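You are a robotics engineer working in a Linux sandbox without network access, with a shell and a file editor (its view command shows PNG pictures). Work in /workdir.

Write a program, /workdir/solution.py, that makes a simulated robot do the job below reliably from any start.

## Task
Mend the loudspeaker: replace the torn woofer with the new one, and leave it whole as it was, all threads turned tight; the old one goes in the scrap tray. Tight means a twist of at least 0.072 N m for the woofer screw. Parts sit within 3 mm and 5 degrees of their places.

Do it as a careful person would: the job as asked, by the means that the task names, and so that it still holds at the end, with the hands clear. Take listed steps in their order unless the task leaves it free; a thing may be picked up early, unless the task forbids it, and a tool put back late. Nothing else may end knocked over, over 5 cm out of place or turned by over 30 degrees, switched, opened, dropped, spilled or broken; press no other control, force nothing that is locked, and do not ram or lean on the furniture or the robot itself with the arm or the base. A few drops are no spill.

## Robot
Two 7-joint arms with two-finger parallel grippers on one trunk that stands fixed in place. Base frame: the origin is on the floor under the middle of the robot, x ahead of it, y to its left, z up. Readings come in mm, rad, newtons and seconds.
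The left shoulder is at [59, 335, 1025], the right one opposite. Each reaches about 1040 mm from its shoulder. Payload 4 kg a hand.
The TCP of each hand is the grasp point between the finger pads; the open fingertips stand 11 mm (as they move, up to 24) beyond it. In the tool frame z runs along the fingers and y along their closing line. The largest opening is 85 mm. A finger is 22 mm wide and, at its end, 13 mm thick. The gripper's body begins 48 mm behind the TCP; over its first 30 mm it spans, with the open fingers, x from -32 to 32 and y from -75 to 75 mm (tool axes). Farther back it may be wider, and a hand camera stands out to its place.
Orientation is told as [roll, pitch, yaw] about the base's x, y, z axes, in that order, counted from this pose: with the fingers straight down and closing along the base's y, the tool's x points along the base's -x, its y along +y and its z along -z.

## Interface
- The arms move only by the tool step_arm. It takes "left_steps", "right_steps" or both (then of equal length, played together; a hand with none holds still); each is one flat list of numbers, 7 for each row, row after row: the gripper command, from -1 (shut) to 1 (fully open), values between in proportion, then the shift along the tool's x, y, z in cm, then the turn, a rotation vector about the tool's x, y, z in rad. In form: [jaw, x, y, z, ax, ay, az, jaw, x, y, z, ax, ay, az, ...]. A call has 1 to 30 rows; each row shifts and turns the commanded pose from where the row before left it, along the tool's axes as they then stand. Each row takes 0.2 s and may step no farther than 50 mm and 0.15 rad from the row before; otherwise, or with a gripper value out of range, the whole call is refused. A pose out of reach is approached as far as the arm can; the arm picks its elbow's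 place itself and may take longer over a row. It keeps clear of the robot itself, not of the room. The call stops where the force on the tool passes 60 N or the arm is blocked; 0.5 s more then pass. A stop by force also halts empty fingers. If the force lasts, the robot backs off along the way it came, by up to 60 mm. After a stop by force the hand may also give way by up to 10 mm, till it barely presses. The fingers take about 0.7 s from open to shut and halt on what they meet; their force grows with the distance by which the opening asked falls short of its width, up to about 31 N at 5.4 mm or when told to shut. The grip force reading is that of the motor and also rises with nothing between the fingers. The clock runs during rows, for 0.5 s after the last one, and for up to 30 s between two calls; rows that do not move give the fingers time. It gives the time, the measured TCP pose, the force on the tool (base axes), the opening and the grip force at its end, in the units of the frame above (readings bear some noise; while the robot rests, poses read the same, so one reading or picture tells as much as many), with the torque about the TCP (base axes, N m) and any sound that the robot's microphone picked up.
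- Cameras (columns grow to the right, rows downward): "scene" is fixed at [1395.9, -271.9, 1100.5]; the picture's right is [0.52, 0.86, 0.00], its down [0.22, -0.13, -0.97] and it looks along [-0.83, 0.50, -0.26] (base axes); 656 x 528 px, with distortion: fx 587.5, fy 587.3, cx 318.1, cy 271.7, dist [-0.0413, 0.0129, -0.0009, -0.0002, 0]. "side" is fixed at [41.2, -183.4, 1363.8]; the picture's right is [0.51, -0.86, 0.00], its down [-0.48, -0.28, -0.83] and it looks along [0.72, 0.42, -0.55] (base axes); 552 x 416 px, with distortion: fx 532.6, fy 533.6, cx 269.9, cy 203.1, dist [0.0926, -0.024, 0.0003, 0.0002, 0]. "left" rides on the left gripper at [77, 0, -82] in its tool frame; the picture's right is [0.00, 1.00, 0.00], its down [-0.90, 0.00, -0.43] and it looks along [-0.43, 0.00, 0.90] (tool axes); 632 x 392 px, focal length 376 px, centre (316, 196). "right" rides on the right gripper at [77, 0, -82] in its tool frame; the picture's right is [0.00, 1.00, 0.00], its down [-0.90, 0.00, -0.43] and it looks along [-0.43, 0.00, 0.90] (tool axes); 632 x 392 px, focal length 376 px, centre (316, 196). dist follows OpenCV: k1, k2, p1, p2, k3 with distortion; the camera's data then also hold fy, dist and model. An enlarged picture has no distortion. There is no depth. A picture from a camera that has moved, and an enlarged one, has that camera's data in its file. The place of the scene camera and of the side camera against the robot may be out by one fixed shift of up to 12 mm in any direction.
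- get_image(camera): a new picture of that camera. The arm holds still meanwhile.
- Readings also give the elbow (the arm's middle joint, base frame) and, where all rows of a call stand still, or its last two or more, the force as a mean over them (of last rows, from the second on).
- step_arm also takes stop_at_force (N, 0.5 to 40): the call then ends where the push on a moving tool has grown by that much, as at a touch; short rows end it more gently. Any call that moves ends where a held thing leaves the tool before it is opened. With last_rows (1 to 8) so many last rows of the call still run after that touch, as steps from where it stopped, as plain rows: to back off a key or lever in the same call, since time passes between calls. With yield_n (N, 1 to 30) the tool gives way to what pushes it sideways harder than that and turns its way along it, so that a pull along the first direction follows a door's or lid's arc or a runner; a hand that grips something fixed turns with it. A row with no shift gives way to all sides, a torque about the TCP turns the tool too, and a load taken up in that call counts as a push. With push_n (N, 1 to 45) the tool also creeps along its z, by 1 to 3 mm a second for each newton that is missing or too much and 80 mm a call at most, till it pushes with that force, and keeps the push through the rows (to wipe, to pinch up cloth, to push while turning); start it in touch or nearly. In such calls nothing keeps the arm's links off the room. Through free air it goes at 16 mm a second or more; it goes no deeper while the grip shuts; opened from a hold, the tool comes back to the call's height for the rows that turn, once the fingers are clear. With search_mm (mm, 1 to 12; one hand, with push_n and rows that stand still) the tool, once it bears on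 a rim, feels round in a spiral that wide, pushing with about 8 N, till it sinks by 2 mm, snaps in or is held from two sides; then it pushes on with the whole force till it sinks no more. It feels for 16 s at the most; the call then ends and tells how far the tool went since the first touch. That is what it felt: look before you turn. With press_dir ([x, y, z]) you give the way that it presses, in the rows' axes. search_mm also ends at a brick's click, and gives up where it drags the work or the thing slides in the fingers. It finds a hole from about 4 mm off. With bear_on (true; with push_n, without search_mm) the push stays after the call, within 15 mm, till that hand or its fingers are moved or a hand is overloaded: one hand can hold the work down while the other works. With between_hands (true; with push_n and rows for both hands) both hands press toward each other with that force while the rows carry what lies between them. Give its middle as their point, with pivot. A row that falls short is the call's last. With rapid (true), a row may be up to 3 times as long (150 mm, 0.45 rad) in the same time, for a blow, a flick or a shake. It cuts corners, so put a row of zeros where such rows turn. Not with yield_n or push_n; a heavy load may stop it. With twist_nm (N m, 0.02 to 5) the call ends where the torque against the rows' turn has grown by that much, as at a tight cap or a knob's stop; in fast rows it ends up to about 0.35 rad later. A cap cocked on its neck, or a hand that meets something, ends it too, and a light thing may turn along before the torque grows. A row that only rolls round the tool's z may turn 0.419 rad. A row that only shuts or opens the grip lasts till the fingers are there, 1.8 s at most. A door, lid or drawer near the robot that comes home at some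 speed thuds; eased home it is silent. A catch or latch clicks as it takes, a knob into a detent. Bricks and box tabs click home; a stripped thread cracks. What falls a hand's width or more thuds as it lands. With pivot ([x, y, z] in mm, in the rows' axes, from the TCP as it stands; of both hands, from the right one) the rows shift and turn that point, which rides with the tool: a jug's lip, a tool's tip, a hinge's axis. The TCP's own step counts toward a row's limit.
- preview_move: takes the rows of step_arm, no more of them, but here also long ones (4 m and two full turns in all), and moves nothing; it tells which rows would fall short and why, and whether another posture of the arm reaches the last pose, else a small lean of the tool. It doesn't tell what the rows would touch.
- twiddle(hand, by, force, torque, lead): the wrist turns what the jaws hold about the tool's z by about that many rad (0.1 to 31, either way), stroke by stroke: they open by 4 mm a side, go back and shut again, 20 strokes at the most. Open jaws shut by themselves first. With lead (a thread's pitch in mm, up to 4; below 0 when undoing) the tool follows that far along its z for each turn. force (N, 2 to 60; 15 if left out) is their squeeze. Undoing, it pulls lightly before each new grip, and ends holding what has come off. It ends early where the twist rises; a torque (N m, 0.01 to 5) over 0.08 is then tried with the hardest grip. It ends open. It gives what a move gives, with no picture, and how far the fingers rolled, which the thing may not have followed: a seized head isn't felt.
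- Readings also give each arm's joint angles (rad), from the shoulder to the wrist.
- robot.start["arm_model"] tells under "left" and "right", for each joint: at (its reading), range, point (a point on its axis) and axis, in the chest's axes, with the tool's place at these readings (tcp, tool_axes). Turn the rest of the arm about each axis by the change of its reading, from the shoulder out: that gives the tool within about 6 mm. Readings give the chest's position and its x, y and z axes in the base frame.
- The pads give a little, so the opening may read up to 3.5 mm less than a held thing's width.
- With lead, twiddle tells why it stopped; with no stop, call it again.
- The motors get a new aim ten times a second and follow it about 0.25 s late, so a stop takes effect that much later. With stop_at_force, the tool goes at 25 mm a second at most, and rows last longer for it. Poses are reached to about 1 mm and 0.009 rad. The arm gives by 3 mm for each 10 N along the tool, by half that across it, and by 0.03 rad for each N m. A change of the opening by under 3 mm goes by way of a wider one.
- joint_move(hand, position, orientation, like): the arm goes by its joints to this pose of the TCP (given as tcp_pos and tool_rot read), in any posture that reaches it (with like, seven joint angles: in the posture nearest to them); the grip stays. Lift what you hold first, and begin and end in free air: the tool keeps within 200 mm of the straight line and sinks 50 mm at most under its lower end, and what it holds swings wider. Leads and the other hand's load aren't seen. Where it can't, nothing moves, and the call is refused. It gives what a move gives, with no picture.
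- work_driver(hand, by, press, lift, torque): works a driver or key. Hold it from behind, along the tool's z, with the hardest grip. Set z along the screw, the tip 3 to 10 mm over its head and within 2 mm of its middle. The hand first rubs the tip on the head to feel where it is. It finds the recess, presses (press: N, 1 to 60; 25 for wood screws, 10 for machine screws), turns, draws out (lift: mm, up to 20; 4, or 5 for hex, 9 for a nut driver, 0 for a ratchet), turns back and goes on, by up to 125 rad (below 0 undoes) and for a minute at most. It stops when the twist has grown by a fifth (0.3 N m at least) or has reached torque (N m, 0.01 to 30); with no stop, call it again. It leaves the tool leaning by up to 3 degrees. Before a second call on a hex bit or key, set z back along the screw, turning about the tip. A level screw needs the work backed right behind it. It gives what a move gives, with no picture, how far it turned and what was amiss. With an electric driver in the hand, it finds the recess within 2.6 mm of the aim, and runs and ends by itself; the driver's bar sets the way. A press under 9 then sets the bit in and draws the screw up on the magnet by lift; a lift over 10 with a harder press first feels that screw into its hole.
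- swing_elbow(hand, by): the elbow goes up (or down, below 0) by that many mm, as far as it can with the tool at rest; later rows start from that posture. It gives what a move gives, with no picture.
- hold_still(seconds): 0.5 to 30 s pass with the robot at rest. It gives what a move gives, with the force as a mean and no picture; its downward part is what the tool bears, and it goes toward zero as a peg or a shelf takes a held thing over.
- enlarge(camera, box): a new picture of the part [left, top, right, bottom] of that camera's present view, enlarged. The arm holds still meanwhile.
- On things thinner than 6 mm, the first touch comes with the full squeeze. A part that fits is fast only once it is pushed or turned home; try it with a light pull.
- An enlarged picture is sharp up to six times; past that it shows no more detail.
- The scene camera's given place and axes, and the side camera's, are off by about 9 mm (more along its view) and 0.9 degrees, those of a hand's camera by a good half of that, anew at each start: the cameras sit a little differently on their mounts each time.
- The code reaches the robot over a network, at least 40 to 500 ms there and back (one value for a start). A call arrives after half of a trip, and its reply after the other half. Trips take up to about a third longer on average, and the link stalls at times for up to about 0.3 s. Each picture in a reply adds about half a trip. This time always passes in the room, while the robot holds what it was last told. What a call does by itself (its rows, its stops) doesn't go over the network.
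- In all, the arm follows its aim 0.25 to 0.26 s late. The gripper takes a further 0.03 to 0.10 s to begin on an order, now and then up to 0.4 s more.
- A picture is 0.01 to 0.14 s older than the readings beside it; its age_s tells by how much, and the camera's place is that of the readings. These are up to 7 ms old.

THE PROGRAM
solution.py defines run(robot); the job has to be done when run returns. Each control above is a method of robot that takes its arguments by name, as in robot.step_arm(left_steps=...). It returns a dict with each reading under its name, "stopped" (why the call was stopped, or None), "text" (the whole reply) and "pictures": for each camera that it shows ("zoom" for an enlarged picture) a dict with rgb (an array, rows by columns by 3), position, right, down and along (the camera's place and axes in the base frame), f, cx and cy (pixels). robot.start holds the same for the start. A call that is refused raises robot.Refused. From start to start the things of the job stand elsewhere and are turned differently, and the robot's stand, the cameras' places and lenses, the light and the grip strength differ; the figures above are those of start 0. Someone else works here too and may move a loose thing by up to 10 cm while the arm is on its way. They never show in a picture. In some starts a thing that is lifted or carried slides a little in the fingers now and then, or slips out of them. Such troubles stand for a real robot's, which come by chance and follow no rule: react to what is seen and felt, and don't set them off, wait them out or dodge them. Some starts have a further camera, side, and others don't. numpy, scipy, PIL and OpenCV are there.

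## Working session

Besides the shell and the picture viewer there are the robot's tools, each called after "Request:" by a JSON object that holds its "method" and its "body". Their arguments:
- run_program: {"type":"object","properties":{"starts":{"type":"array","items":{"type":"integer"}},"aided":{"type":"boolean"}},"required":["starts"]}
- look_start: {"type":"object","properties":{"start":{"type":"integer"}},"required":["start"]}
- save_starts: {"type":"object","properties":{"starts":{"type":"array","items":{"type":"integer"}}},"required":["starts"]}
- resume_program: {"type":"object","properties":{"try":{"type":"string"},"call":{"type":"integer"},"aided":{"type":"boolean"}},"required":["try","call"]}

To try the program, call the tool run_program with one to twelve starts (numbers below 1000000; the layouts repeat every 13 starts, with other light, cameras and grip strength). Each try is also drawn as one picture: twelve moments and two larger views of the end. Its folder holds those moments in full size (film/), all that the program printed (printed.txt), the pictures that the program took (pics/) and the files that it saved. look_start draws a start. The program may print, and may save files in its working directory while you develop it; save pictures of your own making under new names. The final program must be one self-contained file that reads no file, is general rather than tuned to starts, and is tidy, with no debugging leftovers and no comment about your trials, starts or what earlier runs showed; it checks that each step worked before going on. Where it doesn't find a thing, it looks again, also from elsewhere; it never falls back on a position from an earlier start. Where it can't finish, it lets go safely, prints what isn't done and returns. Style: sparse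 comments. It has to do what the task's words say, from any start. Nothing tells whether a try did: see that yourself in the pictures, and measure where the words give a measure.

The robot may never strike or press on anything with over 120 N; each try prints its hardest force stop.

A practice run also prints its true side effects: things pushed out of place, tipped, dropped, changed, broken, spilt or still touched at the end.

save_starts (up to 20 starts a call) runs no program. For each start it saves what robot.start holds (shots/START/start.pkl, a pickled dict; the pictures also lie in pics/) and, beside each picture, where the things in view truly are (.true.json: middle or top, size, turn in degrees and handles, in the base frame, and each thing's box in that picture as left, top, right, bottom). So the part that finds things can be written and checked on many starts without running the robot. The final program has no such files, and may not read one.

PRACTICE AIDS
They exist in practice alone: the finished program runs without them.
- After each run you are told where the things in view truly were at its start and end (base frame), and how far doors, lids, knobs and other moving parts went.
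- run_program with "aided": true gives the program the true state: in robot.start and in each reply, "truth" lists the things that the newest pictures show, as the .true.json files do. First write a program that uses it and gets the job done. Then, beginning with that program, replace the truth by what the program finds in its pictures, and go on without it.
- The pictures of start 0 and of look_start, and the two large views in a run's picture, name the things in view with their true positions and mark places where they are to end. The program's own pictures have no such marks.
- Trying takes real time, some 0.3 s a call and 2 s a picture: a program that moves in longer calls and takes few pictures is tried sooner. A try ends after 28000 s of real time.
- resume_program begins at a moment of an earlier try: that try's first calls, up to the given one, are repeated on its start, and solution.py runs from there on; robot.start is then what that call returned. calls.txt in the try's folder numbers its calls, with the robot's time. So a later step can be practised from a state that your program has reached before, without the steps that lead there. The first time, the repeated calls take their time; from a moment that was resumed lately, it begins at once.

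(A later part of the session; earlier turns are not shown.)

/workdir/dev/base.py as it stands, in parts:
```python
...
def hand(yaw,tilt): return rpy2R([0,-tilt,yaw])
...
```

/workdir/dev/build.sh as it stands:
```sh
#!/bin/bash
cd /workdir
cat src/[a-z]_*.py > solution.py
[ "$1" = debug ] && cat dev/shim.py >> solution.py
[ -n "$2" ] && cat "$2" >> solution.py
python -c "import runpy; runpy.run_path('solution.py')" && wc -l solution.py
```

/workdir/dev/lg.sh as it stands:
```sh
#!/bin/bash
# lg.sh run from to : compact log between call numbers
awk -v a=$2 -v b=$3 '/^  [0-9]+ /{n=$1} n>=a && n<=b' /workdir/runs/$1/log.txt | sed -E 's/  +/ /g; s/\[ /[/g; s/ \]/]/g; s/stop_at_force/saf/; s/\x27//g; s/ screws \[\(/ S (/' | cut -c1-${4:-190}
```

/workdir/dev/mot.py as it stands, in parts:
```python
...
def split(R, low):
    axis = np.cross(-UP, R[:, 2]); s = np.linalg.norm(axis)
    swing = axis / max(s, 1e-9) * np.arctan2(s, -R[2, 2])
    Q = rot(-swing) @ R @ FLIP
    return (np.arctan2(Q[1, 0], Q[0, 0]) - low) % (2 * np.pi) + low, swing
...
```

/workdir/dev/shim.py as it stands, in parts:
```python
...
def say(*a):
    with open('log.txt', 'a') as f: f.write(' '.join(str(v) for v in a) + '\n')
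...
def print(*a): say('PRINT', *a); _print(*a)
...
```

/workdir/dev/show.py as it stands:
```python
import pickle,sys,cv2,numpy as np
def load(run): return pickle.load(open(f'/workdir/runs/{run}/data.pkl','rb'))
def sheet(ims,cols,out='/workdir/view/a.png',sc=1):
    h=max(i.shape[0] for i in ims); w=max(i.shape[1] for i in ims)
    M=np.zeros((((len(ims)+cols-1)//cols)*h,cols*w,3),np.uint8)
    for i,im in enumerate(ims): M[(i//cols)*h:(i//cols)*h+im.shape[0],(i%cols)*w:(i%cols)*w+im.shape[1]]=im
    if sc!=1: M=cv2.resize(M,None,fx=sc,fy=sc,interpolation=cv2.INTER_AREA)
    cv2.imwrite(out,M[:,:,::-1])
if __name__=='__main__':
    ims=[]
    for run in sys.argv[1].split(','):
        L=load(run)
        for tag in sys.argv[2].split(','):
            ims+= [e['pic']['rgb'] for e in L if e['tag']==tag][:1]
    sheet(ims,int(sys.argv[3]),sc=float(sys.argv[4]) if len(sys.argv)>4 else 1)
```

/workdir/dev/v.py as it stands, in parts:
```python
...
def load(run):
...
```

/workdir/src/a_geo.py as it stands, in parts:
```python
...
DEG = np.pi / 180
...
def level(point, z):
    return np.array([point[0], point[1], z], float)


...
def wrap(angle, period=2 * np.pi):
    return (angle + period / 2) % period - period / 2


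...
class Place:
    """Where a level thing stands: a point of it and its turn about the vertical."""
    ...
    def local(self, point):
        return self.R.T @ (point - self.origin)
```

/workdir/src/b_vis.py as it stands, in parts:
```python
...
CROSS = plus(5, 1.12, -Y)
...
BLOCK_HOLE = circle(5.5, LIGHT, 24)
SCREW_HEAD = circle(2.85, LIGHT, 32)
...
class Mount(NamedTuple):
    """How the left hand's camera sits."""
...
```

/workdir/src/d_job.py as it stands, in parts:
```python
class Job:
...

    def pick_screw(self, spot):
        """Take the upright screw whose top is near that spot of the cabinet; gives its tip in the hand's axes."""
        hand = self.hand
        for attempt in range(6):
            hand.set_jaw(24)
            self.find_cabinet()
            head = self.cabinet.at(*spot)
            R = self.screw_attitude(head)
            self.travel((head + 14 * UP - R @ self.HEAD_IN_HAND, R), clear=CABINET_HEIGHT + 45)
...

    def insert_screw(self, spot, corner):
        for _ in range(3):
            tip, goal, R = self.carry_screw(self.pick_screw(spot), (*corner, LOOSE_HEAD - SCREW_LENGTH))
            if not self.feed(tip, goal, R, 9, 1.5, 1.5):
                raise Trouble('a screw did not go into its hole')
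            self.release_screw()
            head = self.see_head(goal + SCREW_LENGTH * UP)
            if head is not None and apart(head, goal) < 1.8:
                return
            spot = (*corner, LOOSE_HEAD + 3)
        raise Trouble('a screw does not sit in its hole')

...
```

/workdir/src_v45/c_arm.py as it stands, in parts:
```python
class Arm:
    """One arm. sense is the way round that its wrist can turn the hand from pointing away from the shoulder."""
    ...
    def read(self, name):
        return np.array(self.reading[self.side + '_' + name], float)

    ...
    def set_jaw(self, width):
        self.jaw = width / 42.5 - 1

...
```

View /workdir/runs/049_start143/film.png

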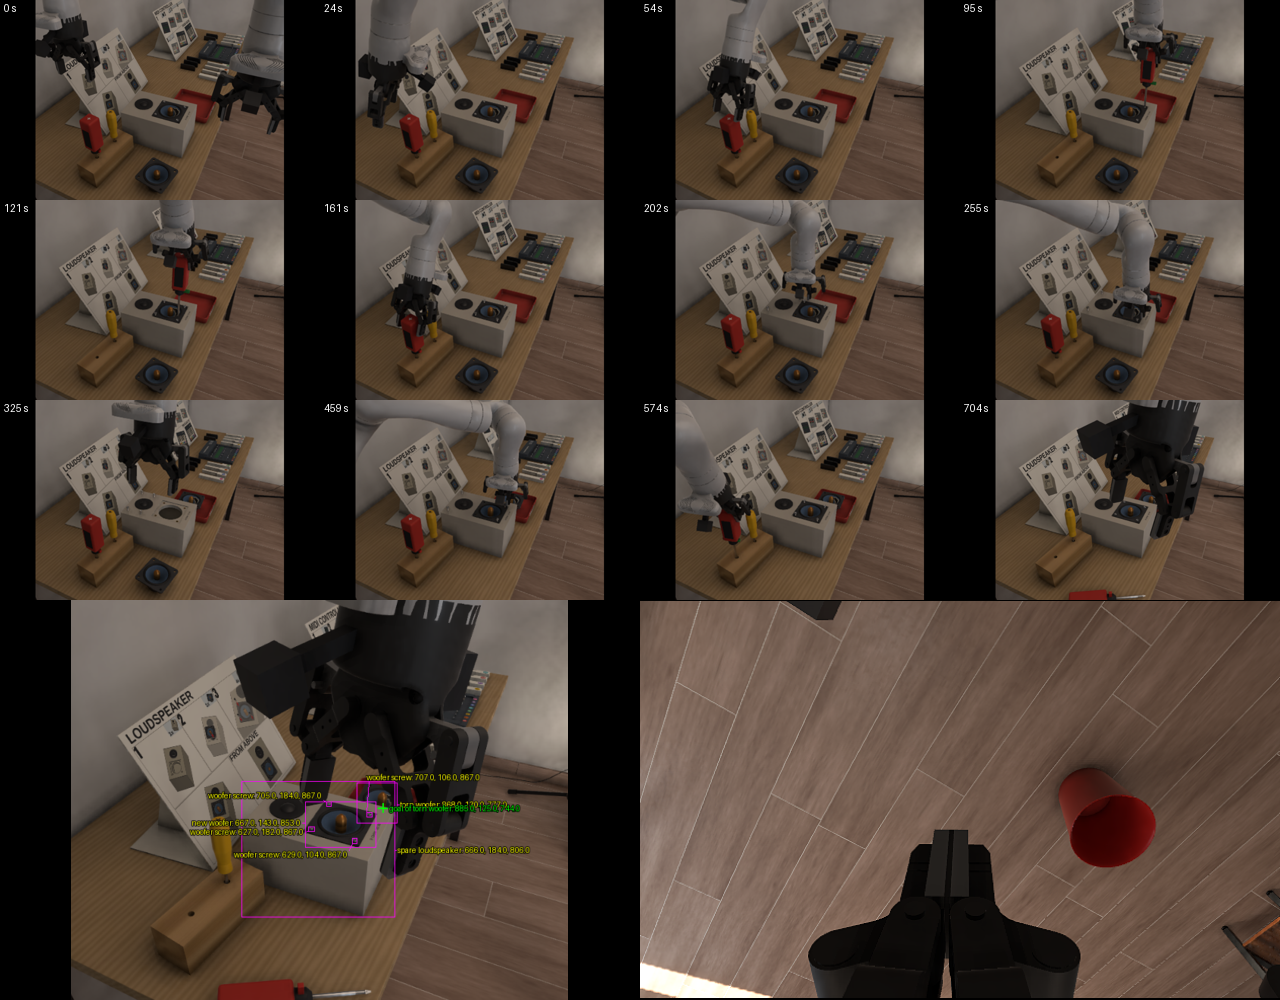

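```bash
cd /workdir && grep -n "insert_screw" runs/049_start140/log.txt | head -1; dev/lg.sh 049_start140 235 305 200 | grep -v "search CONE" | sed 's/insert_screw/IS/; s/pick_screw/PS/' | tail -75
```

```text
411:  241 400 insert_screw/pick_screw/find_cabinet l 23  [ 610.3   24.4 1029. ] F [-0.2 -0.1 -0.6] Tz 0.03 w 24.0 j 1.01 2.29 
# put miss [0.79 0.52 1.1]
 260 426 IS/feed l 10 {saf: 1.5} [609.2 -58.3 901.7] F [0.4 -0.1 -0.3] Tz -0.01 w 9.1 j 1.14 2.17 !! [TOUCH]
 261 427 IS/feed l 2 [609. -58.1 905.] F [-0.1 -0.2 0.4] Tz -0.02 w 9.1 j 1.14 2.18 
 262 428 IS/feed l 2 [606.4 -59.2 904.7] F [1.2 0.6 0.3] Tz -0.01 w 9.1 j 1.15 2.18 
 263 429 IS/feed l 2 [606.3 -59.6 903.6] F [1.7 0.8 -0.1] Tz 0.02 w 9.1 j 1.13 2.18 
 264 430 IS/feed l 2 [606.8 -60.5 903.3] F [1.1 -0.3 -0.1] Tz 0.02 w 9.1 j 1.13 2.19 
 265 431 IS/feed l 2 [607.3 -58.9 903.9] F [0.3 -0.3 -0.2] Tz -0.03 w 9.1 j 1.14 2.17 
# put miss [0.4 0.47 0.2]
 266 433 IS/feed l 6 {saf: 1.5} [606.4 -59.5 901.7] F [-0.1 0.7 0.3] Tz -0.01 w 9.1 j 1.15 2.17 !! [TOUCH]
 267 434 IS/feed l 2 [606.6 -60.7 903.9] F [0.2 0.4 0.3] Tz 0.0 w 9.1 j 1.14 2.17 
 268 435 IS/feed l 2 [608.1 -60.6 904.2] F [0.3 0.7 -0.5] Tz -0.01 w 9.1 j 1.14 2.18 
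 269 436 IS/feed l 2 [608.4 -60.4 903.7] F [0.4 0.6 -0.3] Tz -0.01 w 9.1 j 1.13 2.17 
 270 437 IS/feed l 2 [607.7 -59. 904.1] F [0.2 -1. 0.5] Tz 0.04 w 9.1 j 1.13 2.17 
 271 438 IS/feed l 2 [607.4 -60.7 902.7] F [0.5 -0.1 -0.2] Tz 0.02 w 9.1 j 1.13 2.17 
# put miss [-0.19 -0.18 -1.]
 272 439 IS/feed l 6 {saf: 1.5} [608.5 -60.3 900.1] F [-0.2 0.3 0.2] Tz -0.03 w 9.0 j 1.13 2.17 !! [TOUCH]
# feed True [0.92 -0.52 1.2]
 273 441 IS/release_screw l 4 [607.9 -60.8 900.2] F [0.2 0.1 0.3] Tz -0.01 w 24.1 j 1.13 2.17 
 274 442 IS/release_screw l 3 [608. -61.6 914.4] F [-0.5 -0.8 0.] Tz 0.0 w 24.1 j 1.11 2.19 
 275 enlarge IS/see_head
# settle SCREW_HEAD [610.05 -59.67 880.13] 0.0 sup 0.88
# head [0.74 0.12] true None
 276 444 IS/PS/find_cabinet l 7 [609.9 20.8 1029.2] F [-0.1 0.8 -0.2] Tz 0.01 w 24.1 j 1.00 2.30 
 277 get_image IS/PS/find_cabinet
# settle CABINET [641.2 -14.69 870.13] 10.0 sup 0.79
# cabinet [641.2 -14.69 870.13] 10.05 sup 0.79
 278 446 IS/PS l 7 [680.2 86. 917.8] F [0.6 -0.4 0.2] Tz 0.0 w 24.1 j 1.15 2.21 
 279 enlarge IS/PS/see_head
# settle SCREW_HEAD [670.22 70.21 886.13] 0.0 sup 0.00
# head None true None
 280 449 IS/PS/find_cabinet l 7 [612.7 24.6 1031.5] F [0.6 -1.3 0.] Tz 0.0 w 24.1 j 0.99 2.31 
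 281 get_image IS/PS/find_cabinet
# settle CABINET [641.07 -14.49 870.13] 10.1 sup 0.76
# cabinet [641.07 -14.49 870.13] 10.06 sup 0.76
 282 451 IS/PS l 7 [680.1 81.2 919.3] F [0. 0. -0.3] Tz 0.05 w 24.1 j 1.13 2.22 
 283 enlarge IS/PS/see_head
# settle SCREW_HEAD [667.06 67.41 886.13] 0.0 sup 0.00
# head None true None
 284 453 IS/PS/find_cabinet l 7 [608.7 21.6 1032.5] F [0.2 -0.1 -0.3] Tz -0.03 w 24.1 j 1.01 2.29 
 285 get_image IS/PS/find_cabinet
# settle CABINET [641.12 -14.39 870.13] 10.0 sup 0.76
# cabinet [641.12 -14.39 870.13] 10.03 sup 0.76
 286 455 IS/PS l 7 [678.5 81.5 918.2] F [0.6 0.3 0.5] Tz 0.0 w 24.1 j 1.13 2.23 
 287 enlarge IS/PS/see_head
# settle SCREW_HEAD [664.16 64.49 886.13] 0.0 sup 0.00
# head None true None
 288 458 IS/PS/find_cabinet l 7 [612. 28.3 1027.5] F [1. 0.6 -0.3] Tz 0.0 w 24.1 j 1.02 2.29 
 289 get_image IS/PS/find_cabinet
# settle CABINET [641.15 -14.37 870.13] 10.1 sup 0.69
# cabinet [641.15 -14.37 870.13] 10.08 sup 0.69
 290 460 IS/PS l 7 [678.4 78.7 917.4] F [0.9 0.1 0.9] Tz 0.0 w 24.1 j 1.13 2.21 
 291 enlarge IS/PS/see_head
# settle SCREW_HEAD [661.12 61.54 886.13] 0.0 sup 0.00
# head None true None
 292 462 IS/PS/find_cabinet l 7 [611.8 23.6 1033.] F [-0.1 0. -1.] Tz -0.01 w 24.1 j 0.99 2.29 
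 293 get_image IS/PS/find_cabinet
# settle CABINET [640.99 -14.55 870.13] 10.1 sup 0.78
# cabinet [640.99 -14.55 870.13] 10.06 sup 0.78
 294 464 IS/PS l 7 [680.2 80.7 916.9] F [-0.7 0. -0.5] Tz 0.04 w 24.1 j 1.13 2.22 
 295 enlarge IS/PS/see_head
# settle SCREW_HEAD [660.99 61.36 886.13] 0.0 sup 0.00
# head None true None
 296 467 IS/PS/find_cabinet l 7 [608.2 23.8 1029.3] F [0.9 -0.1 1.] Tz -0.04 w 24.1 j 1.02 2.29 
 297 get_image IS/PS/find_cabinet
# settle CABINET [641.33 -14.56 870.13] 10.0 sup 0.75
# cabinet [641.33 -14.56 870.13] 10.03 sup 0.75
 298 469 IS/PS l 7 [679.1 78.9 918.1] F [0.6 -0.7 0.] Tz 0.02 w 24.1 j 1.13 2.22 
 299 enlarge IS/PS/see_head
# settle SCREW_HEAD [661.38 61.32 886.13] 0.0 sup 0.00
# head None true None
PRINT stopped: a screw could not be picked up. Not done: put in screws, tighten screws
 300 470 let_go r 3 [350. -430.1 1150.] F [0.4 0.2 0.4] Tz 0.02 w 85.2 j 1.54 2.49 
 301 472 let_go/set_down l 4 [679. 78.8 918.4] F [0. -0.4 0.5] Tz -0.01 w 38.8 j 1.13 2.22 
 302 473 let_go/set_down l 3 [679.3 79.8 937.6] F [-0.3 0.9 0.7] Tz 0.06 w 38.8 j 1.10 2.24 
 303 475 let_go l 4 [680. 82.2 1033.4] F [0.7 0. 0.9] Tz 0.0 w 38.8 j 0.89 2.35 
```

```bash
cd /workdir && grep -E "!!" runs/049_start140/log.txt | grep -vE "TOUCH'\]|TWIST" | cut -c1-260; cat > /tmp/p1.py <<'E'
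exec(open('/workdir/dev/v.py').read())
L=load('049_start140')
ims=[]
for e in L:
    if e['n'] in (277,279,283,291,299,297):
        im=e['pic']['rgb']; print(e['n'],im.shape)
        ims.append(cv2.resize(im,(int(im.shape[1]*392/im.shape[0]),392)))
a=np.hstack(ims[:3]); b=np.hstack(ims[3:]); w=min(a.shape[1],b.shape[1])
cv2.imwrite('/workdir/view/a.png',np.vstack([a[:,:w],b[:,:w]])[...,::-1])
E
python /tmp/p1.py
```

```text
  85 146 dock_driver l 2 {'push_n': 7, 'search_mm': 3} [377.4 177.  950.6] F [ 0.2  0.  -1.7] Tz -0.05 w 42.0 j 1.67 -0.07 !! ['the left tool went since the first touch: [0.1, 0.1, -53.9]', 'stopped in row 2 (left hand): it sank and bears again, or is held fro
  210 341 fit_new_woofer/lift_woofer l 6  [371.  -27.  875.9] F [ 0.8 -0.6  0. ] Tz -0.01 w 0.1 j 1.91 -0.79 !! ['stopped in row 6 (left hand): the held thing left the tool; the commanded pose is now the measured one']
277 (392, 632, 3)
279 (392, 632, 3)
283 (392, 632, 3)
291 (392, 632, 3)
297 (392, 632, 3)
299 (392, 632, 3)
```

View /workdir/view/a.png

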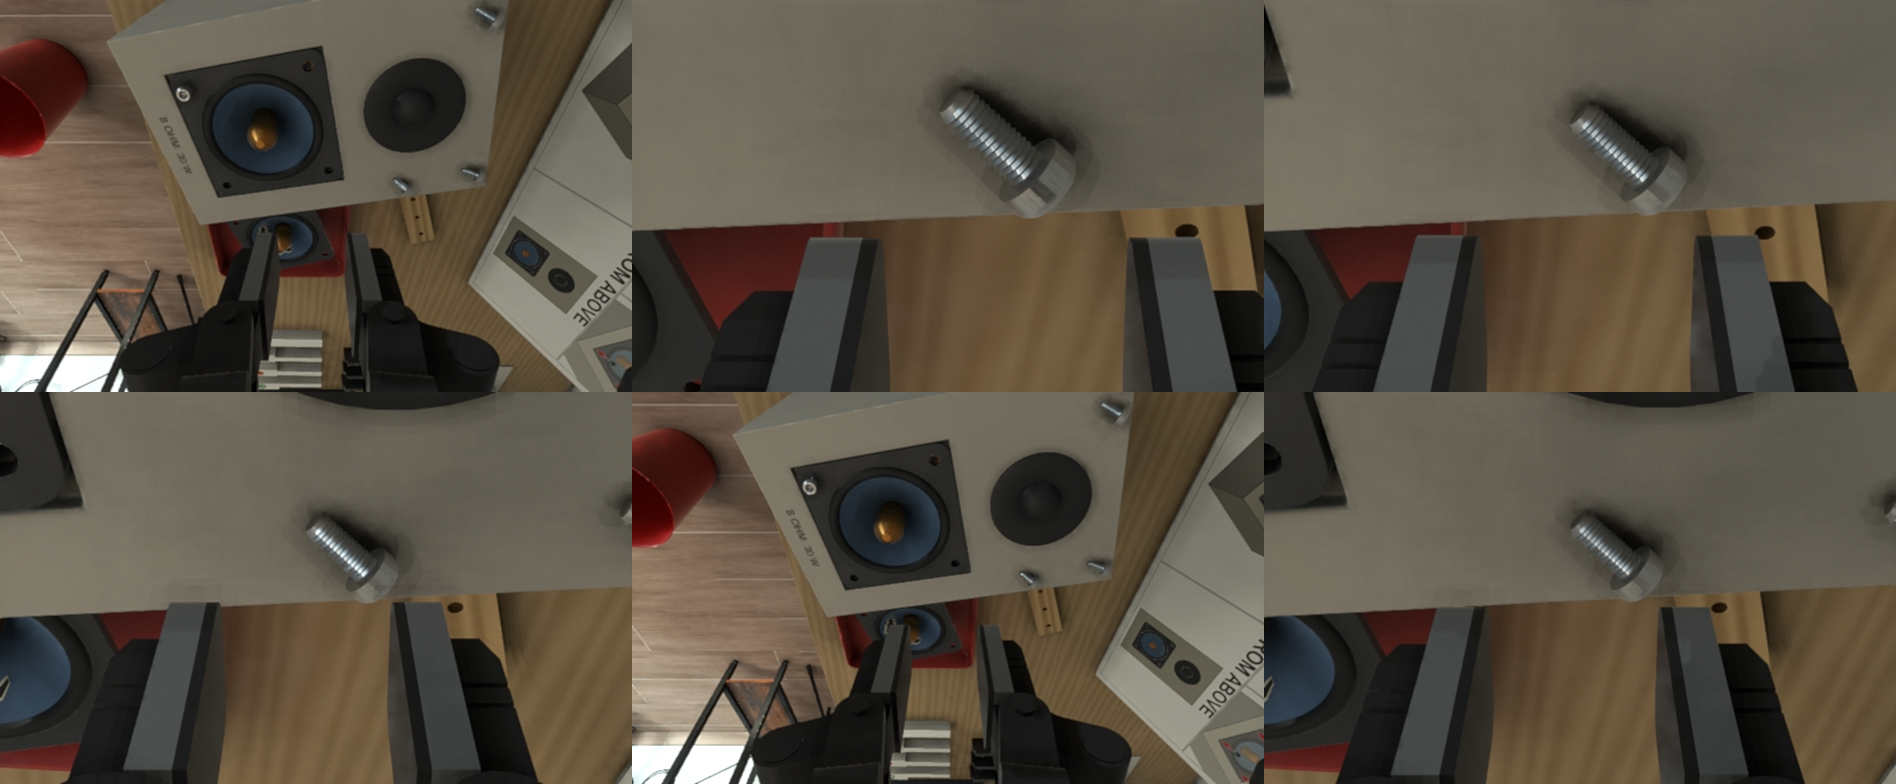

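```bash
cd /workdir && dev/lg.sh 049_start140 196 245 200 | grep -v "search CONE" | sed 's/fit_new_woofer/FN/' | grep -v "put miss" | cut -c1-150; cat > /tmp/p1.py <<'E'
exec(open('/workdir/dev/v.py').read())
L=load('049_start140')
ims=[]
for e in L:
    if 194<e['n']<244 and e['kind']=='get_image' and 'lift' not in e['tag']:
        im=e['pic']['rgb'].copy(); cv2.putText(im,str(e['n']),(5,25),0,0.8,(255,255,0),2); ims.append(im)
while len(ims)%3: ims.append(ims[0]*0)
cv2.imwrite('/workdir/view/a.png',np.vstack([np.hstack(ims[i:i+3]) for i in range(0,len(ims),3)])[...,::-1])
E
python /tmp/p1.py
```

```text
 196 314 scrap_old_woofer l 9 [728.8 21.5 1000.3] F [-0.1 -0.9 -1.4] Tz 0.01 w 85.2 j 1.04 0.04 
 197 get_image scrap_old_woofer
# settle TRAY [834.5 -24.8 770.13] -0.0 sup 1.00
 198 316 FN/find_cabinet l 7 [587.8 53.3 1020.9] F [0.4 -0.3 0.4] Tz -0.03 w 85.2 j 1.27 0.03 
 199 get_image FN/find_cabinet
# settle OPEN_CABINET [641.3 -14.8 870.13] 10.2 sup 0.74
# cabinet [641.3 -14.8 870.13] 10.21 sup 0.74
 200 322 FN/scan_for/scan l 26 [347.9 -40.5 1128.6] F [0.3 0.5 0.9] Tz 0.01 w 85.2 j 1.14 2.35 
 201 get_image FN/scan_for/scan
# search WOOFER [374.77 -27.52 791.13] 20.3 sup 0.97
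 202 330 FN/lift_woofer l 30 [367.8 -25.2 847.8] F [0.1 -0.1 -0.6] Tz 0.06 w 34.4 j 1.96 -0.82 
 203 331 FN/lift_woofer l 1 [367.9 -24.7 847.9] F [0.1 0.3 0.] Tz -0.02 w 34.4 j 1.96 -0.82 
 204 get_image FN/lift_woofer
# settle WOOFER [375.58 -27.55 791.13] 20.3 sup 0.81
# settle WOOFER [374.94 -27.25 794.63] 20.3 sup 0.36
# search WOOFER [374.94 -27.25 794.63] 20.3 sup 0.36
 205 332 FN/lift_woofer l 2 [369.3 -24.3 835.4] F [-0.4 0.3 0.2] Tz -0.01 w 34.4 j 1.97 -0.83 
 206 334 FN/lift_woofer l 6 {saf: 4} [371. -25.4 814.7] F [-0.6 1.1 0.2] Tz 0.0 w 34.4 j 1.98 -0.84 
 207 335 FN/lift_woofer l 2 [370.5 -26. 813.4] F [0.8 0.2 -0.8] Tz -0.01 w 34.4 j 1.98 -0.86 
 208 337 FN/lift_woofer l 4 [370.6 -25.9 813.5] F [-0.5 1. 0.4] Tz 0.03 w 19.4 j 1.98 -0.86 
 209 339 FN/lift_woofer l 5 {saf: 14} [370.7 -25.5 825.2] F [-0.1 -0.3 -3.3] Tz -0.02 w 19.4 j 1.97 -0.84 
 210 341 FN/lift_woofer l 6 [371. -27. 875.9] F [0.8 -0.6 0.] Tz -0.01 w 0.1 j 1.91 -0.79 !! [stopped in row 6 (left hand): the held thing left the to
 211 342 FN/set_down l 4 [371. -27.1 875.9] F [0. -0.4 0.1] Tz -0.02 w 14.9 j 1.91 -0.79 
 212 344 FN/set_down l 3 [371.5 -26.5 896.6] F [-0.4 0.6 0.] Tz -0.01 w 14.9 j 1.89 -0.77 
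 213 346 FN/find_cabinet l 10 [585.2 54.6 1020.5] F [0.2 -0.2 0.7] Tz -0.04 w 14.9 j 1.29 -0.02 
 214 get_image FN/find_cabinet
# settle BOX [641.65 -14.7 870.13] 10.2 sup 0.66
# cabinet [641.65 -14.7 870.13] 10.23 sup 0.66
 215 353 FN/find_woofer/scan l 27 [336.6 -18.9 1133.] F [-0.5 0.4 0.5] Tz -0.03 w 14.9 j 1.12 2.34 
 216 get_image FN/find_woofer/scan
 217 361 FN/lift_woofer l 30 [383.9 -15.4 846.6] F [0.1 0.2 0.2] Tz -0.01 w 33.9 j 1.98 -0.36 
 218 get_image FN/lift_woofer
# settle WOOFER [389.33 -19.37 791.13] -4.0 sup 0.34
# search WOOFER [389.24 -19.33 791.13] 22.2 sup 0.79
# settle WOOFER [389.29 -19.63 794.63] 8.2 sup 0.19
# search WOOFER [389.4 -19.54 794.63] 24.6 sup 0.27
 219 363 FN/lift_woofer l 2 [385.6 -15. 834.5] F [0.4 0. 0.1] Tz -0.02 w 33.9 j 1.98 -0.36 
 220 365 FN/lift_woofer l 6 {saf: 4} [386.7 -14.2 816.3] F [0.7 -0.6 0.6] Tz -0.02 w 33.9 j 2.00 -0.38 
 221 366 FN/lift_woofer l 2 [386.6 -14. 814.3] F [-0.2 0.1 -0.2] Tz 0.0 w 33.9 j 2.00 -0.38 
 222 367 FN/lift_woofer l 2 [384.3 -15.8 815.3] F [-0.3 0.8 0.3] Tz -0.03 w 33.9 j 2.00 -0.38 
 223 368 FN/lift_woofer l 2 [384.4 -15.7 814.2] F [0.4 0.9 -0.8] Tz 0.0 w 33.9 j 2.01 -0.39 
 224 370 FN/lift_woofer l 4 [385.1 -15.4 814.7] F [-0.8 -0.4 0.] Tz -0.01 w 20.1 j 2.01 -0.39 
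 225 371 FN/lift_woofer l 5 {saf: 14} [384.7 -15.6 826.6] F [0.7 -0.1 -4.] Tz -0.02 w 20.1 j 2.00 -0.38 
 226 373 FN/lift_woofer l 6 [383. -13.7 875.3] F [0.1 -0.3 -3.8] Tz -0.02 w 20.1 j 1.96 -0.34 
 227 377 FN/seat_woofer/carry l 17 [640.4 -12. 979.] F [-0.3 -0.5 -4.2] Tz 0.01 w 20.1 j 0.97 0.36 
 228 get_image FN/seat_woofer
# free WOOFER [643.93 -16.53 955.18] sup 0.72
# woofer [-0.48 0. 24.76] moved [0.24 -0.29 0.52] tilt [0.61 -0.1]
# settle BOX [641.35 -14.43 870.13] 10.2 sup 0.39
 229 378 FN/seat_woofer l 3 [639.1 -9.1 953.4] F [0.9 -0.1 -3.9] Tz 0.02 w 20.1 j 1.05 0.36 
 230 380 FN/seat_woofer l 2 [637.1 -9.9 949.3] F [0.9 -0.5 -4.] Tz 0.0 w 20.1 j 1.07 0.35 
 231 383 FN/seat_woofer l 13 {saf: 3} [637.6 -11.1 903.2] F [1. -0.1 -3.7] Tz 0.0 w 20.1 j 1.15 0.35 
 232 384 FN/seat_woofer/feed l 2 [636.4 -11.2 898.9] F [0.8 0.1 -3.9] Tz 0.0 w 20.1 j 1.16 0.35 
 233 385 FN/seat_woofer/feed l 2 [637.7 -10.4 898.5] F [0.3 -0.2 -4.2] Tz -0.01 w 20.1 j 1.15 0.35 
 234 386 FN/seat_woofer/feed l 2 [637.8 -10.6 899.3] F [0.2 -0.5 -4.5] Tz -0.01 w 20.1 j 1.15 0.35 
 235 387 FN/seat_woofer/feed l 2 [638.2 -9.2 900.5] F [0.9 -0.1 -4.5] Tz 0.02 w 20.1 j 1.15 0.35 
 236 389 FN/seat_woofer/feed l 6 {saf: 2} [637.3 -9. 894.6] F [0.2 0.4 -1.9] Tz 0.02 w 20.1 j 1.16 0.36 !! [TOUCH]
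# feed True [-0.53 0.84 -0.5]
 237 390 FN/seat_woofer l 4 [637.3 -9. 894.5] F [0.7 -0.6 -0.4] Tz 0.01 w 34.0 j 1.16 0.36 
 238 392 FN/seat_woofer l 4 [637.3 -9. 940.3] F [0. 0.5 -0.3] Tz 0.02 w 34.0 j 1.09 0.36 
 239 394 FN/find_cabinet l 7 [585.4 52.1 1021.4] F [0.1 -0.3 0.3] Tz 0.01 w 34.0 j 1.28 -0.05 
 240 get_image FN/find_cabinet
# settle CABINET [641.39 -14.36 870.13] 10.2 sup 0.78
# cabinet [641.39 -14.36 870.13] 10.20 sup 0.78
# settle CONE [641.22 -13.46 871.13] 0.0 sup 0.96
 241 400 insert_screw/pick_screw/find_cabinet l 23 [610.3 24.4 1029.] F [-0.2 -0.1 -0.6] Tz 0.03 w 24.0 j 1.01 2.29 
 242 get_image insert_screw/pick_screw/find_cabinet
# settle CABINET [640.87 -14.56 870.13] 10.1 sup 0.72
# cabinet [640.87 -14.56 870.13] 10.09 sup 0.72
 243 402 insert_screw/pick_screw l 10 [573.4 59.8 918.6] F [0.4 0.3 0.2] Tz -0.02 w 24.0 j 1.31 1.46 
 244 enlarge insert_screw/pick_screw/see_head
# settle SCREW_HEAD [573.15 60.3 886.13] 0.0 sup 0.84
# head [-0.1 0.12] true None
 245 404 insert_screw/pick_screw l 2 [573. 60.3 914.7] F [1.2 0.7 0.8] Tz 0.01 w 24.0 j 1.32 1.46 
```

View /workdir/view/a.png

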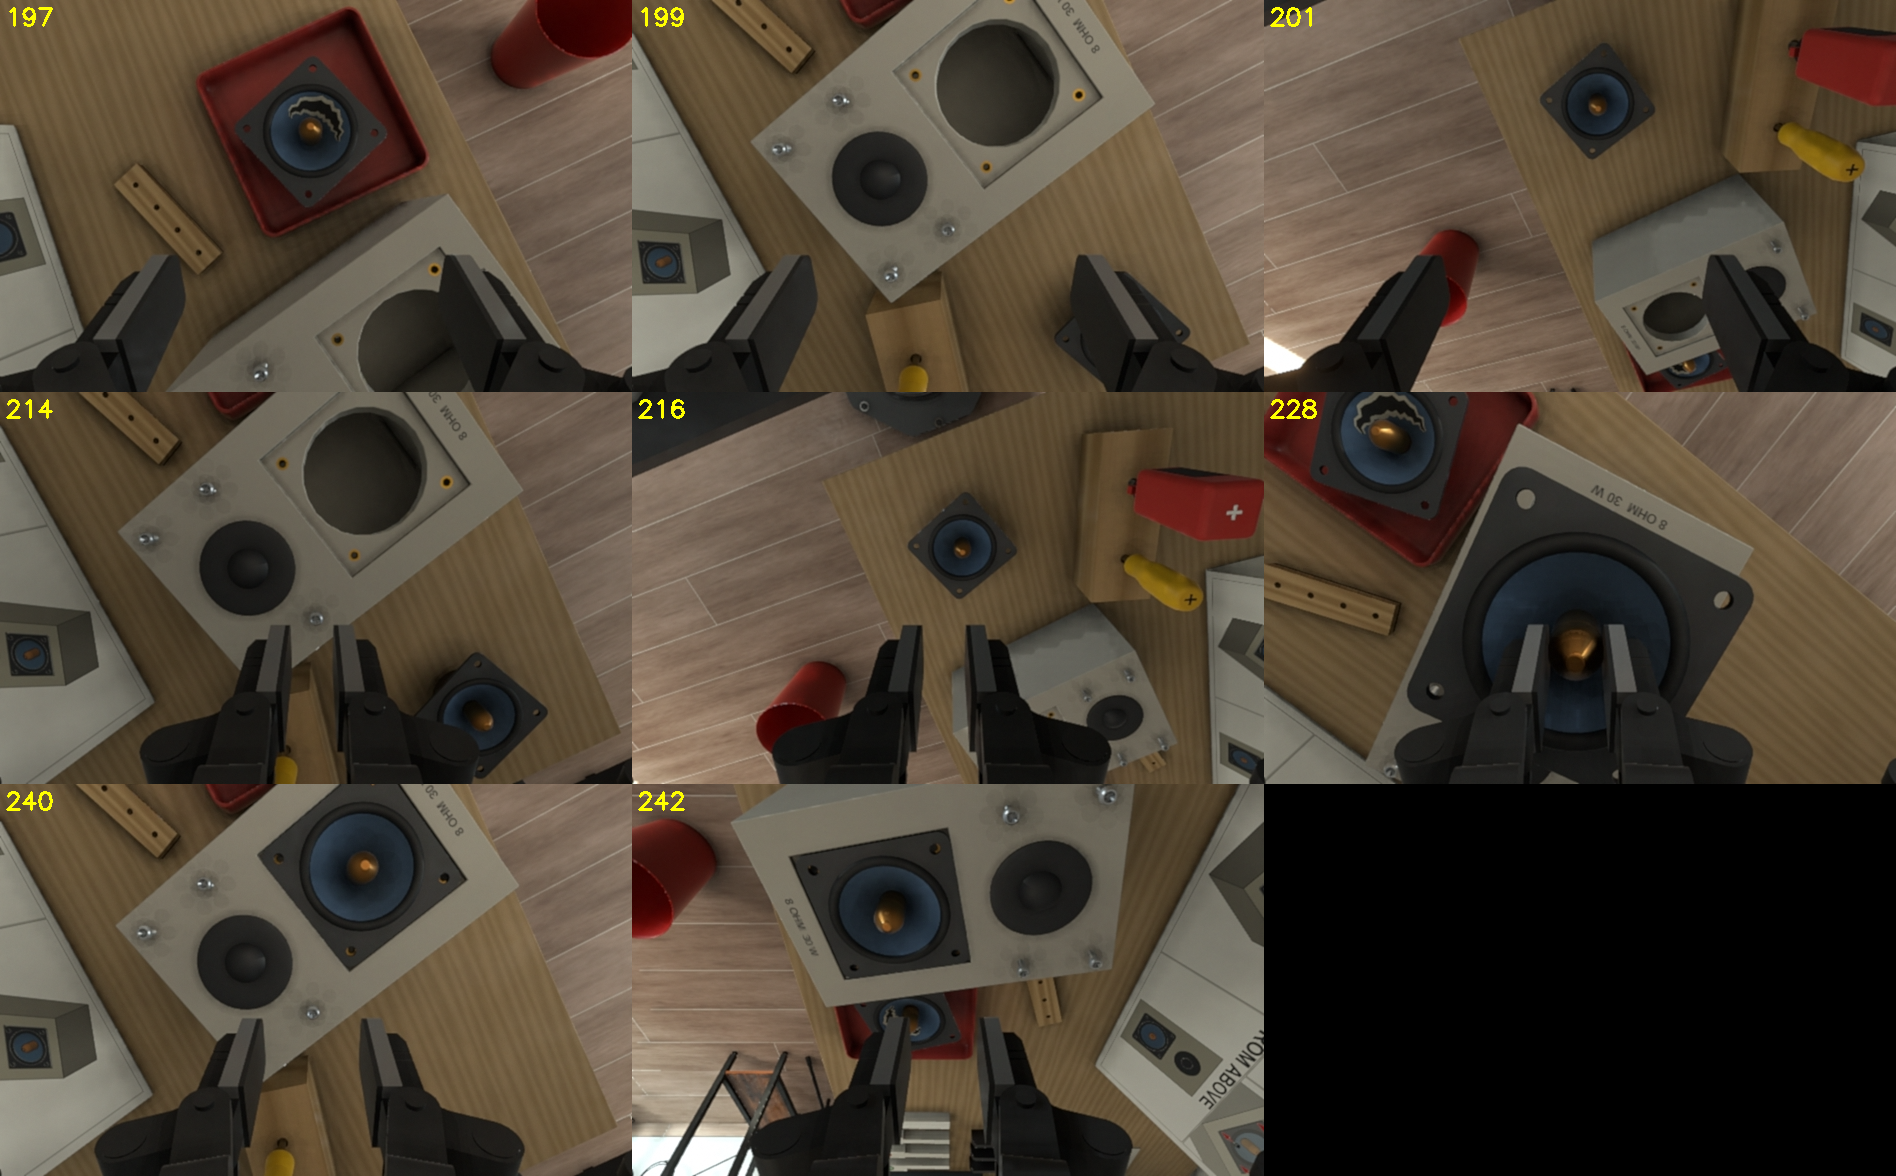

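```bash
cd /workdir && dev/lg.sh 049_start140 243 260 200 | sed 's/insert_screw/IS/; s/pick_screw/PS/' | cut -c1-150; ls runs/049_start140/film; cat > /tmp/p1.py <<'E'
exec(open('/workdir/dev/v.py').read())
L=load('049_start140')
ims=[]
for e in L:
    if 243<e['n']<278:
        im=e['pic']['rgb'].copy(); cv2.putText(im,str(e['n']),(5,25),0,0.8,(255,255,0),2); ims.append(im)
while len(ims)%2: ims.append(ims[0]*0)
cv2.imwrite('/workdir/view/a.png',np.vstack([np.hstack(ims[i:i+2]) for i in range(0,len(ims),2)])[...,::-1])
E
python /tmp/p1.py
```

```text
 243 402 IS/PS l 10 [573.4 59.8 918.6] F [0.4 0.3 0.2] Tz -0.02 w 24.0 j 1.31 1.46 
 244 enlarge IS/PS/see_head
# settle SCREW_HEAD [573.15 60.3 886.13] 0.0 sup 0.84
# head [-0.1 0.12] true None
 245 404 IS/PS l 2 [573. 60.3 914.7] F [1.2 0.7 0.8] Tz 0.01 w 24.0 j 1.32 1.46 
# put miss [0.48 0.54 0.52]
 246 405 IS/PS l 4 {saf: 3} [572.5 60.5 905.9] F [0.7 0.9 0.3] Tz 0.0 w 24.0 j 1.33 1.45 
 247 406 IS/PS l 2 [571.7 59.3 904.5] F [-0.1 0. -0.2] Tz 0.04 w 24.0 j 1.33 1.44 
 248 407 IS/PS l 2 [571.7 59.3 904.7] F [-0.5 -0.2 -0.5] Tz 0.01 w 24.0 j 1.33 1.44 
 249 408 IS/PS l 2 [572.3 58.7 903.4] F [-0.2 -0.4 0.1] Tz 0.01 w 24.0 j 1.33 1.44 
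 250 409 IS/PS l 2 [572.3 58.6 904.9] F [0.2 -1.1 0.5] Tz -0.01 w 24.0 j 1.33 1.44 
# put miss [-0.22 -1.16 0.72]
 251 411 IS/PS l 4 [572.3 58.6 904.9] F [-0.5 -0.8 -0.2] Tz -0.02 w 9.1 j 1.33 1.44 
 252 412 IS/PS l 5 {saf: 6} [571. 60.6 916.6] F [0.4 -0.2 -0.5] Tz -0.01 w 9.1 j 1.32 1.46 
 253 414 IS/PS l 2 [571.7 59.8 926.9] F [0.3 -0.1 0.4] Tz 0.0 w 9.1 j 1.30 1.47 
 254 416 IS/carry_screw l 11 [607. -61. 912.9] F [0.2 0.1 0.6] Tz -0.02 w 9.1 j 1.12 2.18 
 255 enlarge IS/carry_screw/screw_lean
# lean [0. -0. 0.] true None
 256 421 IS/feed l 2 [608. -58.2 907.8] F [-0.7 -0.3 -0.1] Tz -0.01 w 9.1 j 1.13 2.18 
 257 422 IS/feed l 2 [607.6 -58.8 909.] F [0.3 -0.4 -0.4] Tz 0.0 w 9.1 j 1.12 2.19 
 258 423 IS/feed l 2 [607. -59.1 909.1] F [0. 0.1 0.2] Tz 0.02 w 9.1 j 1.13 2.18 
 259 424 IS/feed l 2 [608.4 -59. 909.] F [0.3 -0.6 -0.9] Tz -0.03 w 9.1 j 1.13 2.18 
# put miss [0.79 0.52 1.1]
 260 426 IS/feed l 10 {saf: 1.5} [609.2 -58.3 901.7] F [0.4 -0.1 -0.3] Tz -0.01 w 9.1 j 1.14 2.17 !! [TOUCH]
00_0s.png
01_25s.png
02_59s.png
03_82s.png
04_108s.png
05_139s.png
06_176s.png
07_220s.png
08_272s.png
09_322s.png
10_404s.png
11_475s.png
```

View /workdir/view/a.png

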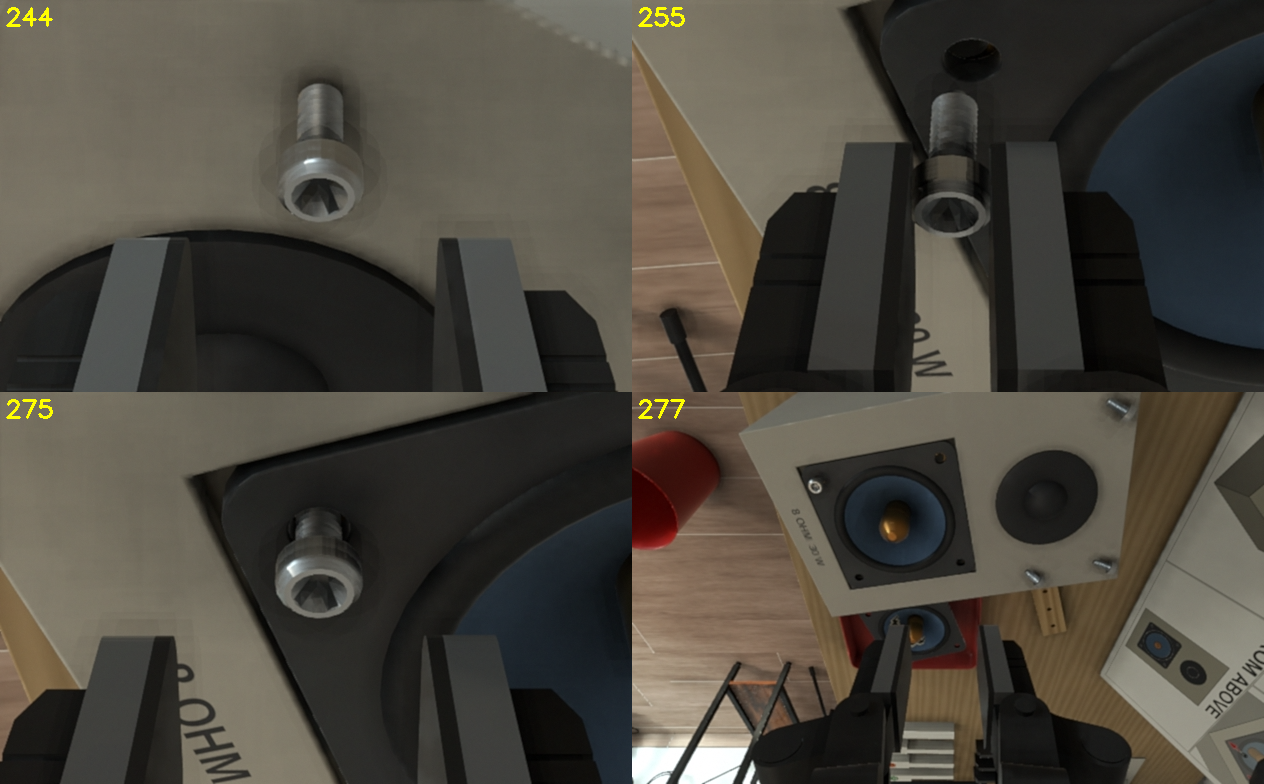

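```bash
cd /workdir && sed -n '258,264p' runs/049_start140/calls.txt | cut -c1-420; cat dev/x10.py | head -40; ls dev
```

```text
258 423.0 s step_arm
259 424.0 s step_arm
260 426.3 s step_arm
261 427.3 s step_arm
262 428.3 s step_arm
263 429.3 s step_arm
264 430.3 s step_arm


# practice only: pick screws with another lean than the program believes
_pick, _att, _TILT = Job.pick_screw, Job.screw_attitude, [0.0, [-11, 0, 9, 0, 0, -9, 0, 8]]
def _pick2(j, spot):
    _TILT[0] = _TILT[1].pop(0) if _TILT[1] else 0
    if _TILT[0] < 0 and j.hand.spare_reach(j.cabinet.at(*spot) + 22 * UP, _att(j, j.cabinet.at(*spot)) @ rot(-_TILT[0] * DEG * Y)) < 5: _TILT[0] *= -1
    tip = _pick(j, spot); t = _TILT[0]; _TILT[0] = 0
    say('#TILTED', t)
    axis = j.hand.pose()[1].T @ UP
    return tip + SCREW_GRIP * (axis - rot(-t * DEG * Y) @ axis) if t else tip
def _att2(j, head):
    R = _att(j, head); toward = bearing(R[:, 2])
    return attitude(toward, (17 + _TILT[0]) * DEG)
Job.pick_screw, Job.screw_attitude = _pick2, _att2
base.py
build.sh
calsim.py
cams.py
carry.py
e1.py
e10.py
e11.py
e12.py
e13.py
e2.py
e3.py
e4.py
e5.py
e6.py
e7.py
e8.py
e9.py
heads.py
job.py
kin.py
lg.sh
mont.py
mot.py
mounts.pkl
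reach.py
retry.py
shim.py
show.py
slides.py
strip.py
sub.py
sum.py
t1.py
t10.py
t2.py
t3.py
t4.py
t5.py
t6.py
t7.py
t8.py
t9.py
v.py
w1.py
w2.py
w3.py
w4.py
w5.py
w6.py
w7.py
w8.py
w9.py
x1.py
x10.py
x2.py
x3.py
x4.py
x5.py
x6.py
x7.py
x8.py
x9.py
```

```bash
cd /workdir && cat > dev/mkres.py <<'E'
"""mkres.py run call : prints code that restores the Job's state at that call of that run"""
import sys,re; exec(open('/workdir/dev/v.py').read())
run,n=sys.argv[1],int(sys.argv[2]); L=load(run); e=[e for e in L if e['n']<=n][-1]
log=open(f'/workdir/runs/{run}/log.txt').read()
num=lambda s:[float(v) for v in s.split()]
heads=[num(m[1]) for m in re.finditer(r'park_screw/see_head\n#    settle SCREW_HEAD \[([^\]]*)\]',log)]
cab=Place(*e['cabinet'])
holes=re.findall(r'# search BLOCK_HOLE \[([^\]]*)\]',log); crosses=re.findall(r'# search CROSS \[([^\]]*)\] (\S+)',log)
hole=num(holes[0]) if holes else list(level(num(crosses[0][0]),e['table']+70)); yaw=wrap(float(crosses[0][1])*DEG,np.pi/2)
print(f'''
def restore(robot):
    j = Job(robot); j.mount = Mount(*map(np.array, {[list(map(float,m)) for m in e['mount']]})); j.table = {e['table']}
    j.cabinet = Place({cab.origin.tolist()}, {cab.yaw}); j.dock = Place({[float(v) for v in hole]}, {yaw})
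    j.parked = [np.array(p) for p in {[cab.local(np.array(h)).round(2).tolist() for h in heads]}]; j.leftmost = 380
    j.hand.set_jaw(min(85, robot.start['left_width'])); j.helper.set_jaw(min(85, robot.start['right_width']))
    return j
''')
E
python dev/mkres.py 049_start140 240 > dev/r1.py; cat >> dev/r1.py <<'E'
def _run(robot):
    j = restore(robot); inner = Arm.play
    def play(a, *x, **k):
        r = inner(a, *x, **k)
        if a.holding or a.jaw < -0.3:
            t = robot.r.enlarge(camera='scene', box=[220, 220, 400, 360])['truth']
            say('#   S', [(np.array(s['centre']).round(1).tolist(), s['tilt']) for s in t if s['name'] in ('woofer screw', 'spare loudspeaker', 'new woofer')])
        return r
    Arm.play = play
    j.insert_screw(j.parked.pop(), (-39, -39))
E
cat dev/r1.py; dev/build.sh debug dev/r1.py; python - <<'E'
import json; print(json.load(open('/workdir/runs/049_start140/pics/000_scene.json')) if 0 else '')
E
ls runs/049_start140/pics | head -5
```

```text
def restore(robot):
    j = Job(robot); j.mount = Mount(*map(np.array, [[76.974023542475, -0.2033200026887512, -81.53400503166932], [0.5993871495794246, -0.021262844558515303, 0.0], [2.217964569675931, 4.045561064800993, -7.5947553974075905], [0.008491611576849516, -0.0037386589860434415, 0.0003987627221746461]])); j.table = 740.1296847528773
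    j.cabinet = Place([641.6528387200244, -14.70380736804143, 870.1296847528773], 0.17863123926261945); j.dock = Place([378.7, 178.05, 810.13], -0.2757620218151038)
    j.parked = [np.array(p) for p in [[-55.59, 136.44, 16.0], [55.25, 137.76, 16.0], [54.63, 86.83, 16.0], [-54.03, 85.79, 16.0]]]; j.leftmost = 380
    j.hand.set_jaw(min(85, robot.start['left_width'])); j.helper.set_jaw(min(85, robot.start['right_width']))
    return j

def _run(robot):
    j = restore(robot); inner = Arm.play
    def play(a, *x, **k):
        r = inner(a, *x, **k)
        if a.holding or a.jaw < -0.3:
            t = robot.r.enlarge(camera='scene', box=[220, 220, 400, 360])['truth']
            say('#   S', [(np.array(s['centre']).round(1).tolist(), s['tilt']) for s in t if s['name'] in ('woofer screw', 'spare loudspeaker', 'new woofer')])
        return r
    Arm.play = play
    j.insert_screw(j.parked.pop(), (-39, -39))
1276 solution.py

000_left.json
000_left.png
000_right.json
000_right.png
000_scene.json
```

View /workdir/runs/049_start140/film/10_404s.png

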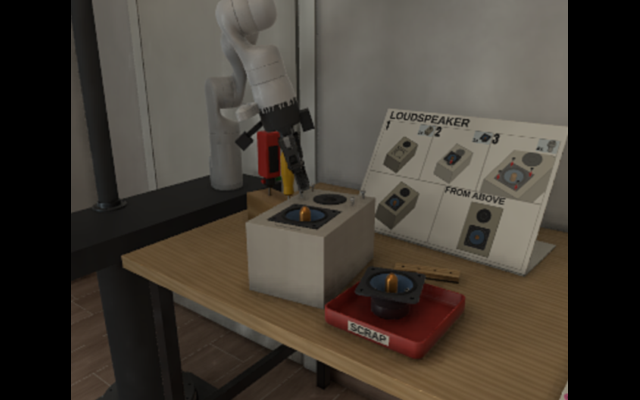

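```bash
cd /workdir && cat > solution.py <<'E'
def run(robot):
    t = robot.enlarge(camera='scene', box=[220, 220, 420, 360])['truth']
    print([(s['name'][:8], [round(v, 1) for v in s['centre']], s['tilt']) for s in t if s['name'] in ('woofer screw', 'spare loudspeaker', 'new woofer')])
E
```

```text
(no output)
```

Request:
{"method": "resume_program", "body": {"try": "049_start140", "call": 266, "aided": true}}

```text
start 140: the program ran to its end; ended at 444 s after 1 calls; force stops 0; side effects: woofer new is still touched; picture: runs/050_start140/film.png
truly, at the start (base frame, mm): spare loudspeaker middle [634.0, 25.0, 806.0], turned 10.0 degrees; new woofer middle [376.0, -28.0, 773.0], turned -70.0 degrees; woofer screw middle [610.0, -60.0, 867.0], turned 10.0 degrees; woofer screw middle [596.0, 17.0, 867.0], turned 10.0 degrees; woofer screw middle [687.0, -46.0, 867.0], turned 10.0 degrees; woofer screw middle [673.0, 31.0, 867.0], turned 10.0 degrees; torn woofer middle [641.0, -15.0, 853.0], turned 10.0 degrees; scrap tray top [835.0, -25.0, 744.0], turned 0.0 degrees; electric cross screwdriver middle [379.0, 178.0, 899.0], turned -16.0 degrees; cross screwdriver middle [459.0, 155.0, 841.0], turned -16.0 degrees; way bar (green end pushed in: it drives in; red: o middle [380.0, 183.0, 848.0], slid to -5.0 (shut -5.0, open 5.0); electric cross screwdriver shaft middle [379.0, 178.0, 795.0], turned to -0.0 degrees (shut 0.0, open 360.0); tool block middle [419.0, 166.0, 775.0], turned -16.0 degrees
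truly, at the end (base frame, mm): spare loudspeaker middle [633.0, 26.0, 806.0], turned 11.0 degrees; new woofer middle [641.0, -16.0, 856.0], turned -84.0 degrees; woofer screw middle [791.0, -70.0, 791.0], turned 141.0 degrees; woofer screw middle [766.0, 1.0, 791.0], turned 69.0 degrees; woofer screw middle [680.0, 77.0, 878.0], turned 98.0 degrees; woofer screw middle [674.0, 125.0, 878.0], turned 118.0 degrees; torn woofer middle [816.0, -22.0, 777.0], turned 19.0 degrees; scrap tray top [835.0, -25.0, 744.0], turned 0.0 degrees; cross screwdriver middle [458.0, 153.0, 841.0], turned -15.0 degrees; scrap tray middle [835.0, -25.0, 755.0], turned 0.0 degrees; tool block middle [418.0, 165.0, 775.0], turned -15.0 degrees; screw stand middle [811.0, 141.0, 746.0], turned 19.0 degrees; electric cross screwdriver middle [376.0, 179.0, 899.0], turned -16.0 degrees; way bar (green end pushed in: it drives in; red: o middle [378.0, 183.0, 848.0], slid to -5.0 (shut -5.0, open 5.0); leaflet middle [760.0, 357.0, 873.0], turned -4.0 degrees
truly, parts that move: way bar (green end pushed in: it drives in; red: o slides from -5 (shut) to 5 (open) mm: -5 at the start, -5 to -5 on the way, -5 at the end; electric cross screwdriver shaft turns from 0 (shut) to 360 (open) degrees: -0 at the start, -0.3 to 17832 on the way, 17832 at the end
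[('spare lo', [633.0, 26.0, 806.0], 0), ('new woof', [641.0, -16.0, 856.0], 0), ('woofer s', [791.0, -70.0, 791.0], 0), ('woofer s', [766.0, 1.0, 791.0], 0), ('woofer s', [680.0, 77.0, 878.0], 0), ('woofer s', [674.0, 125.0, 878.0], 0)]
```

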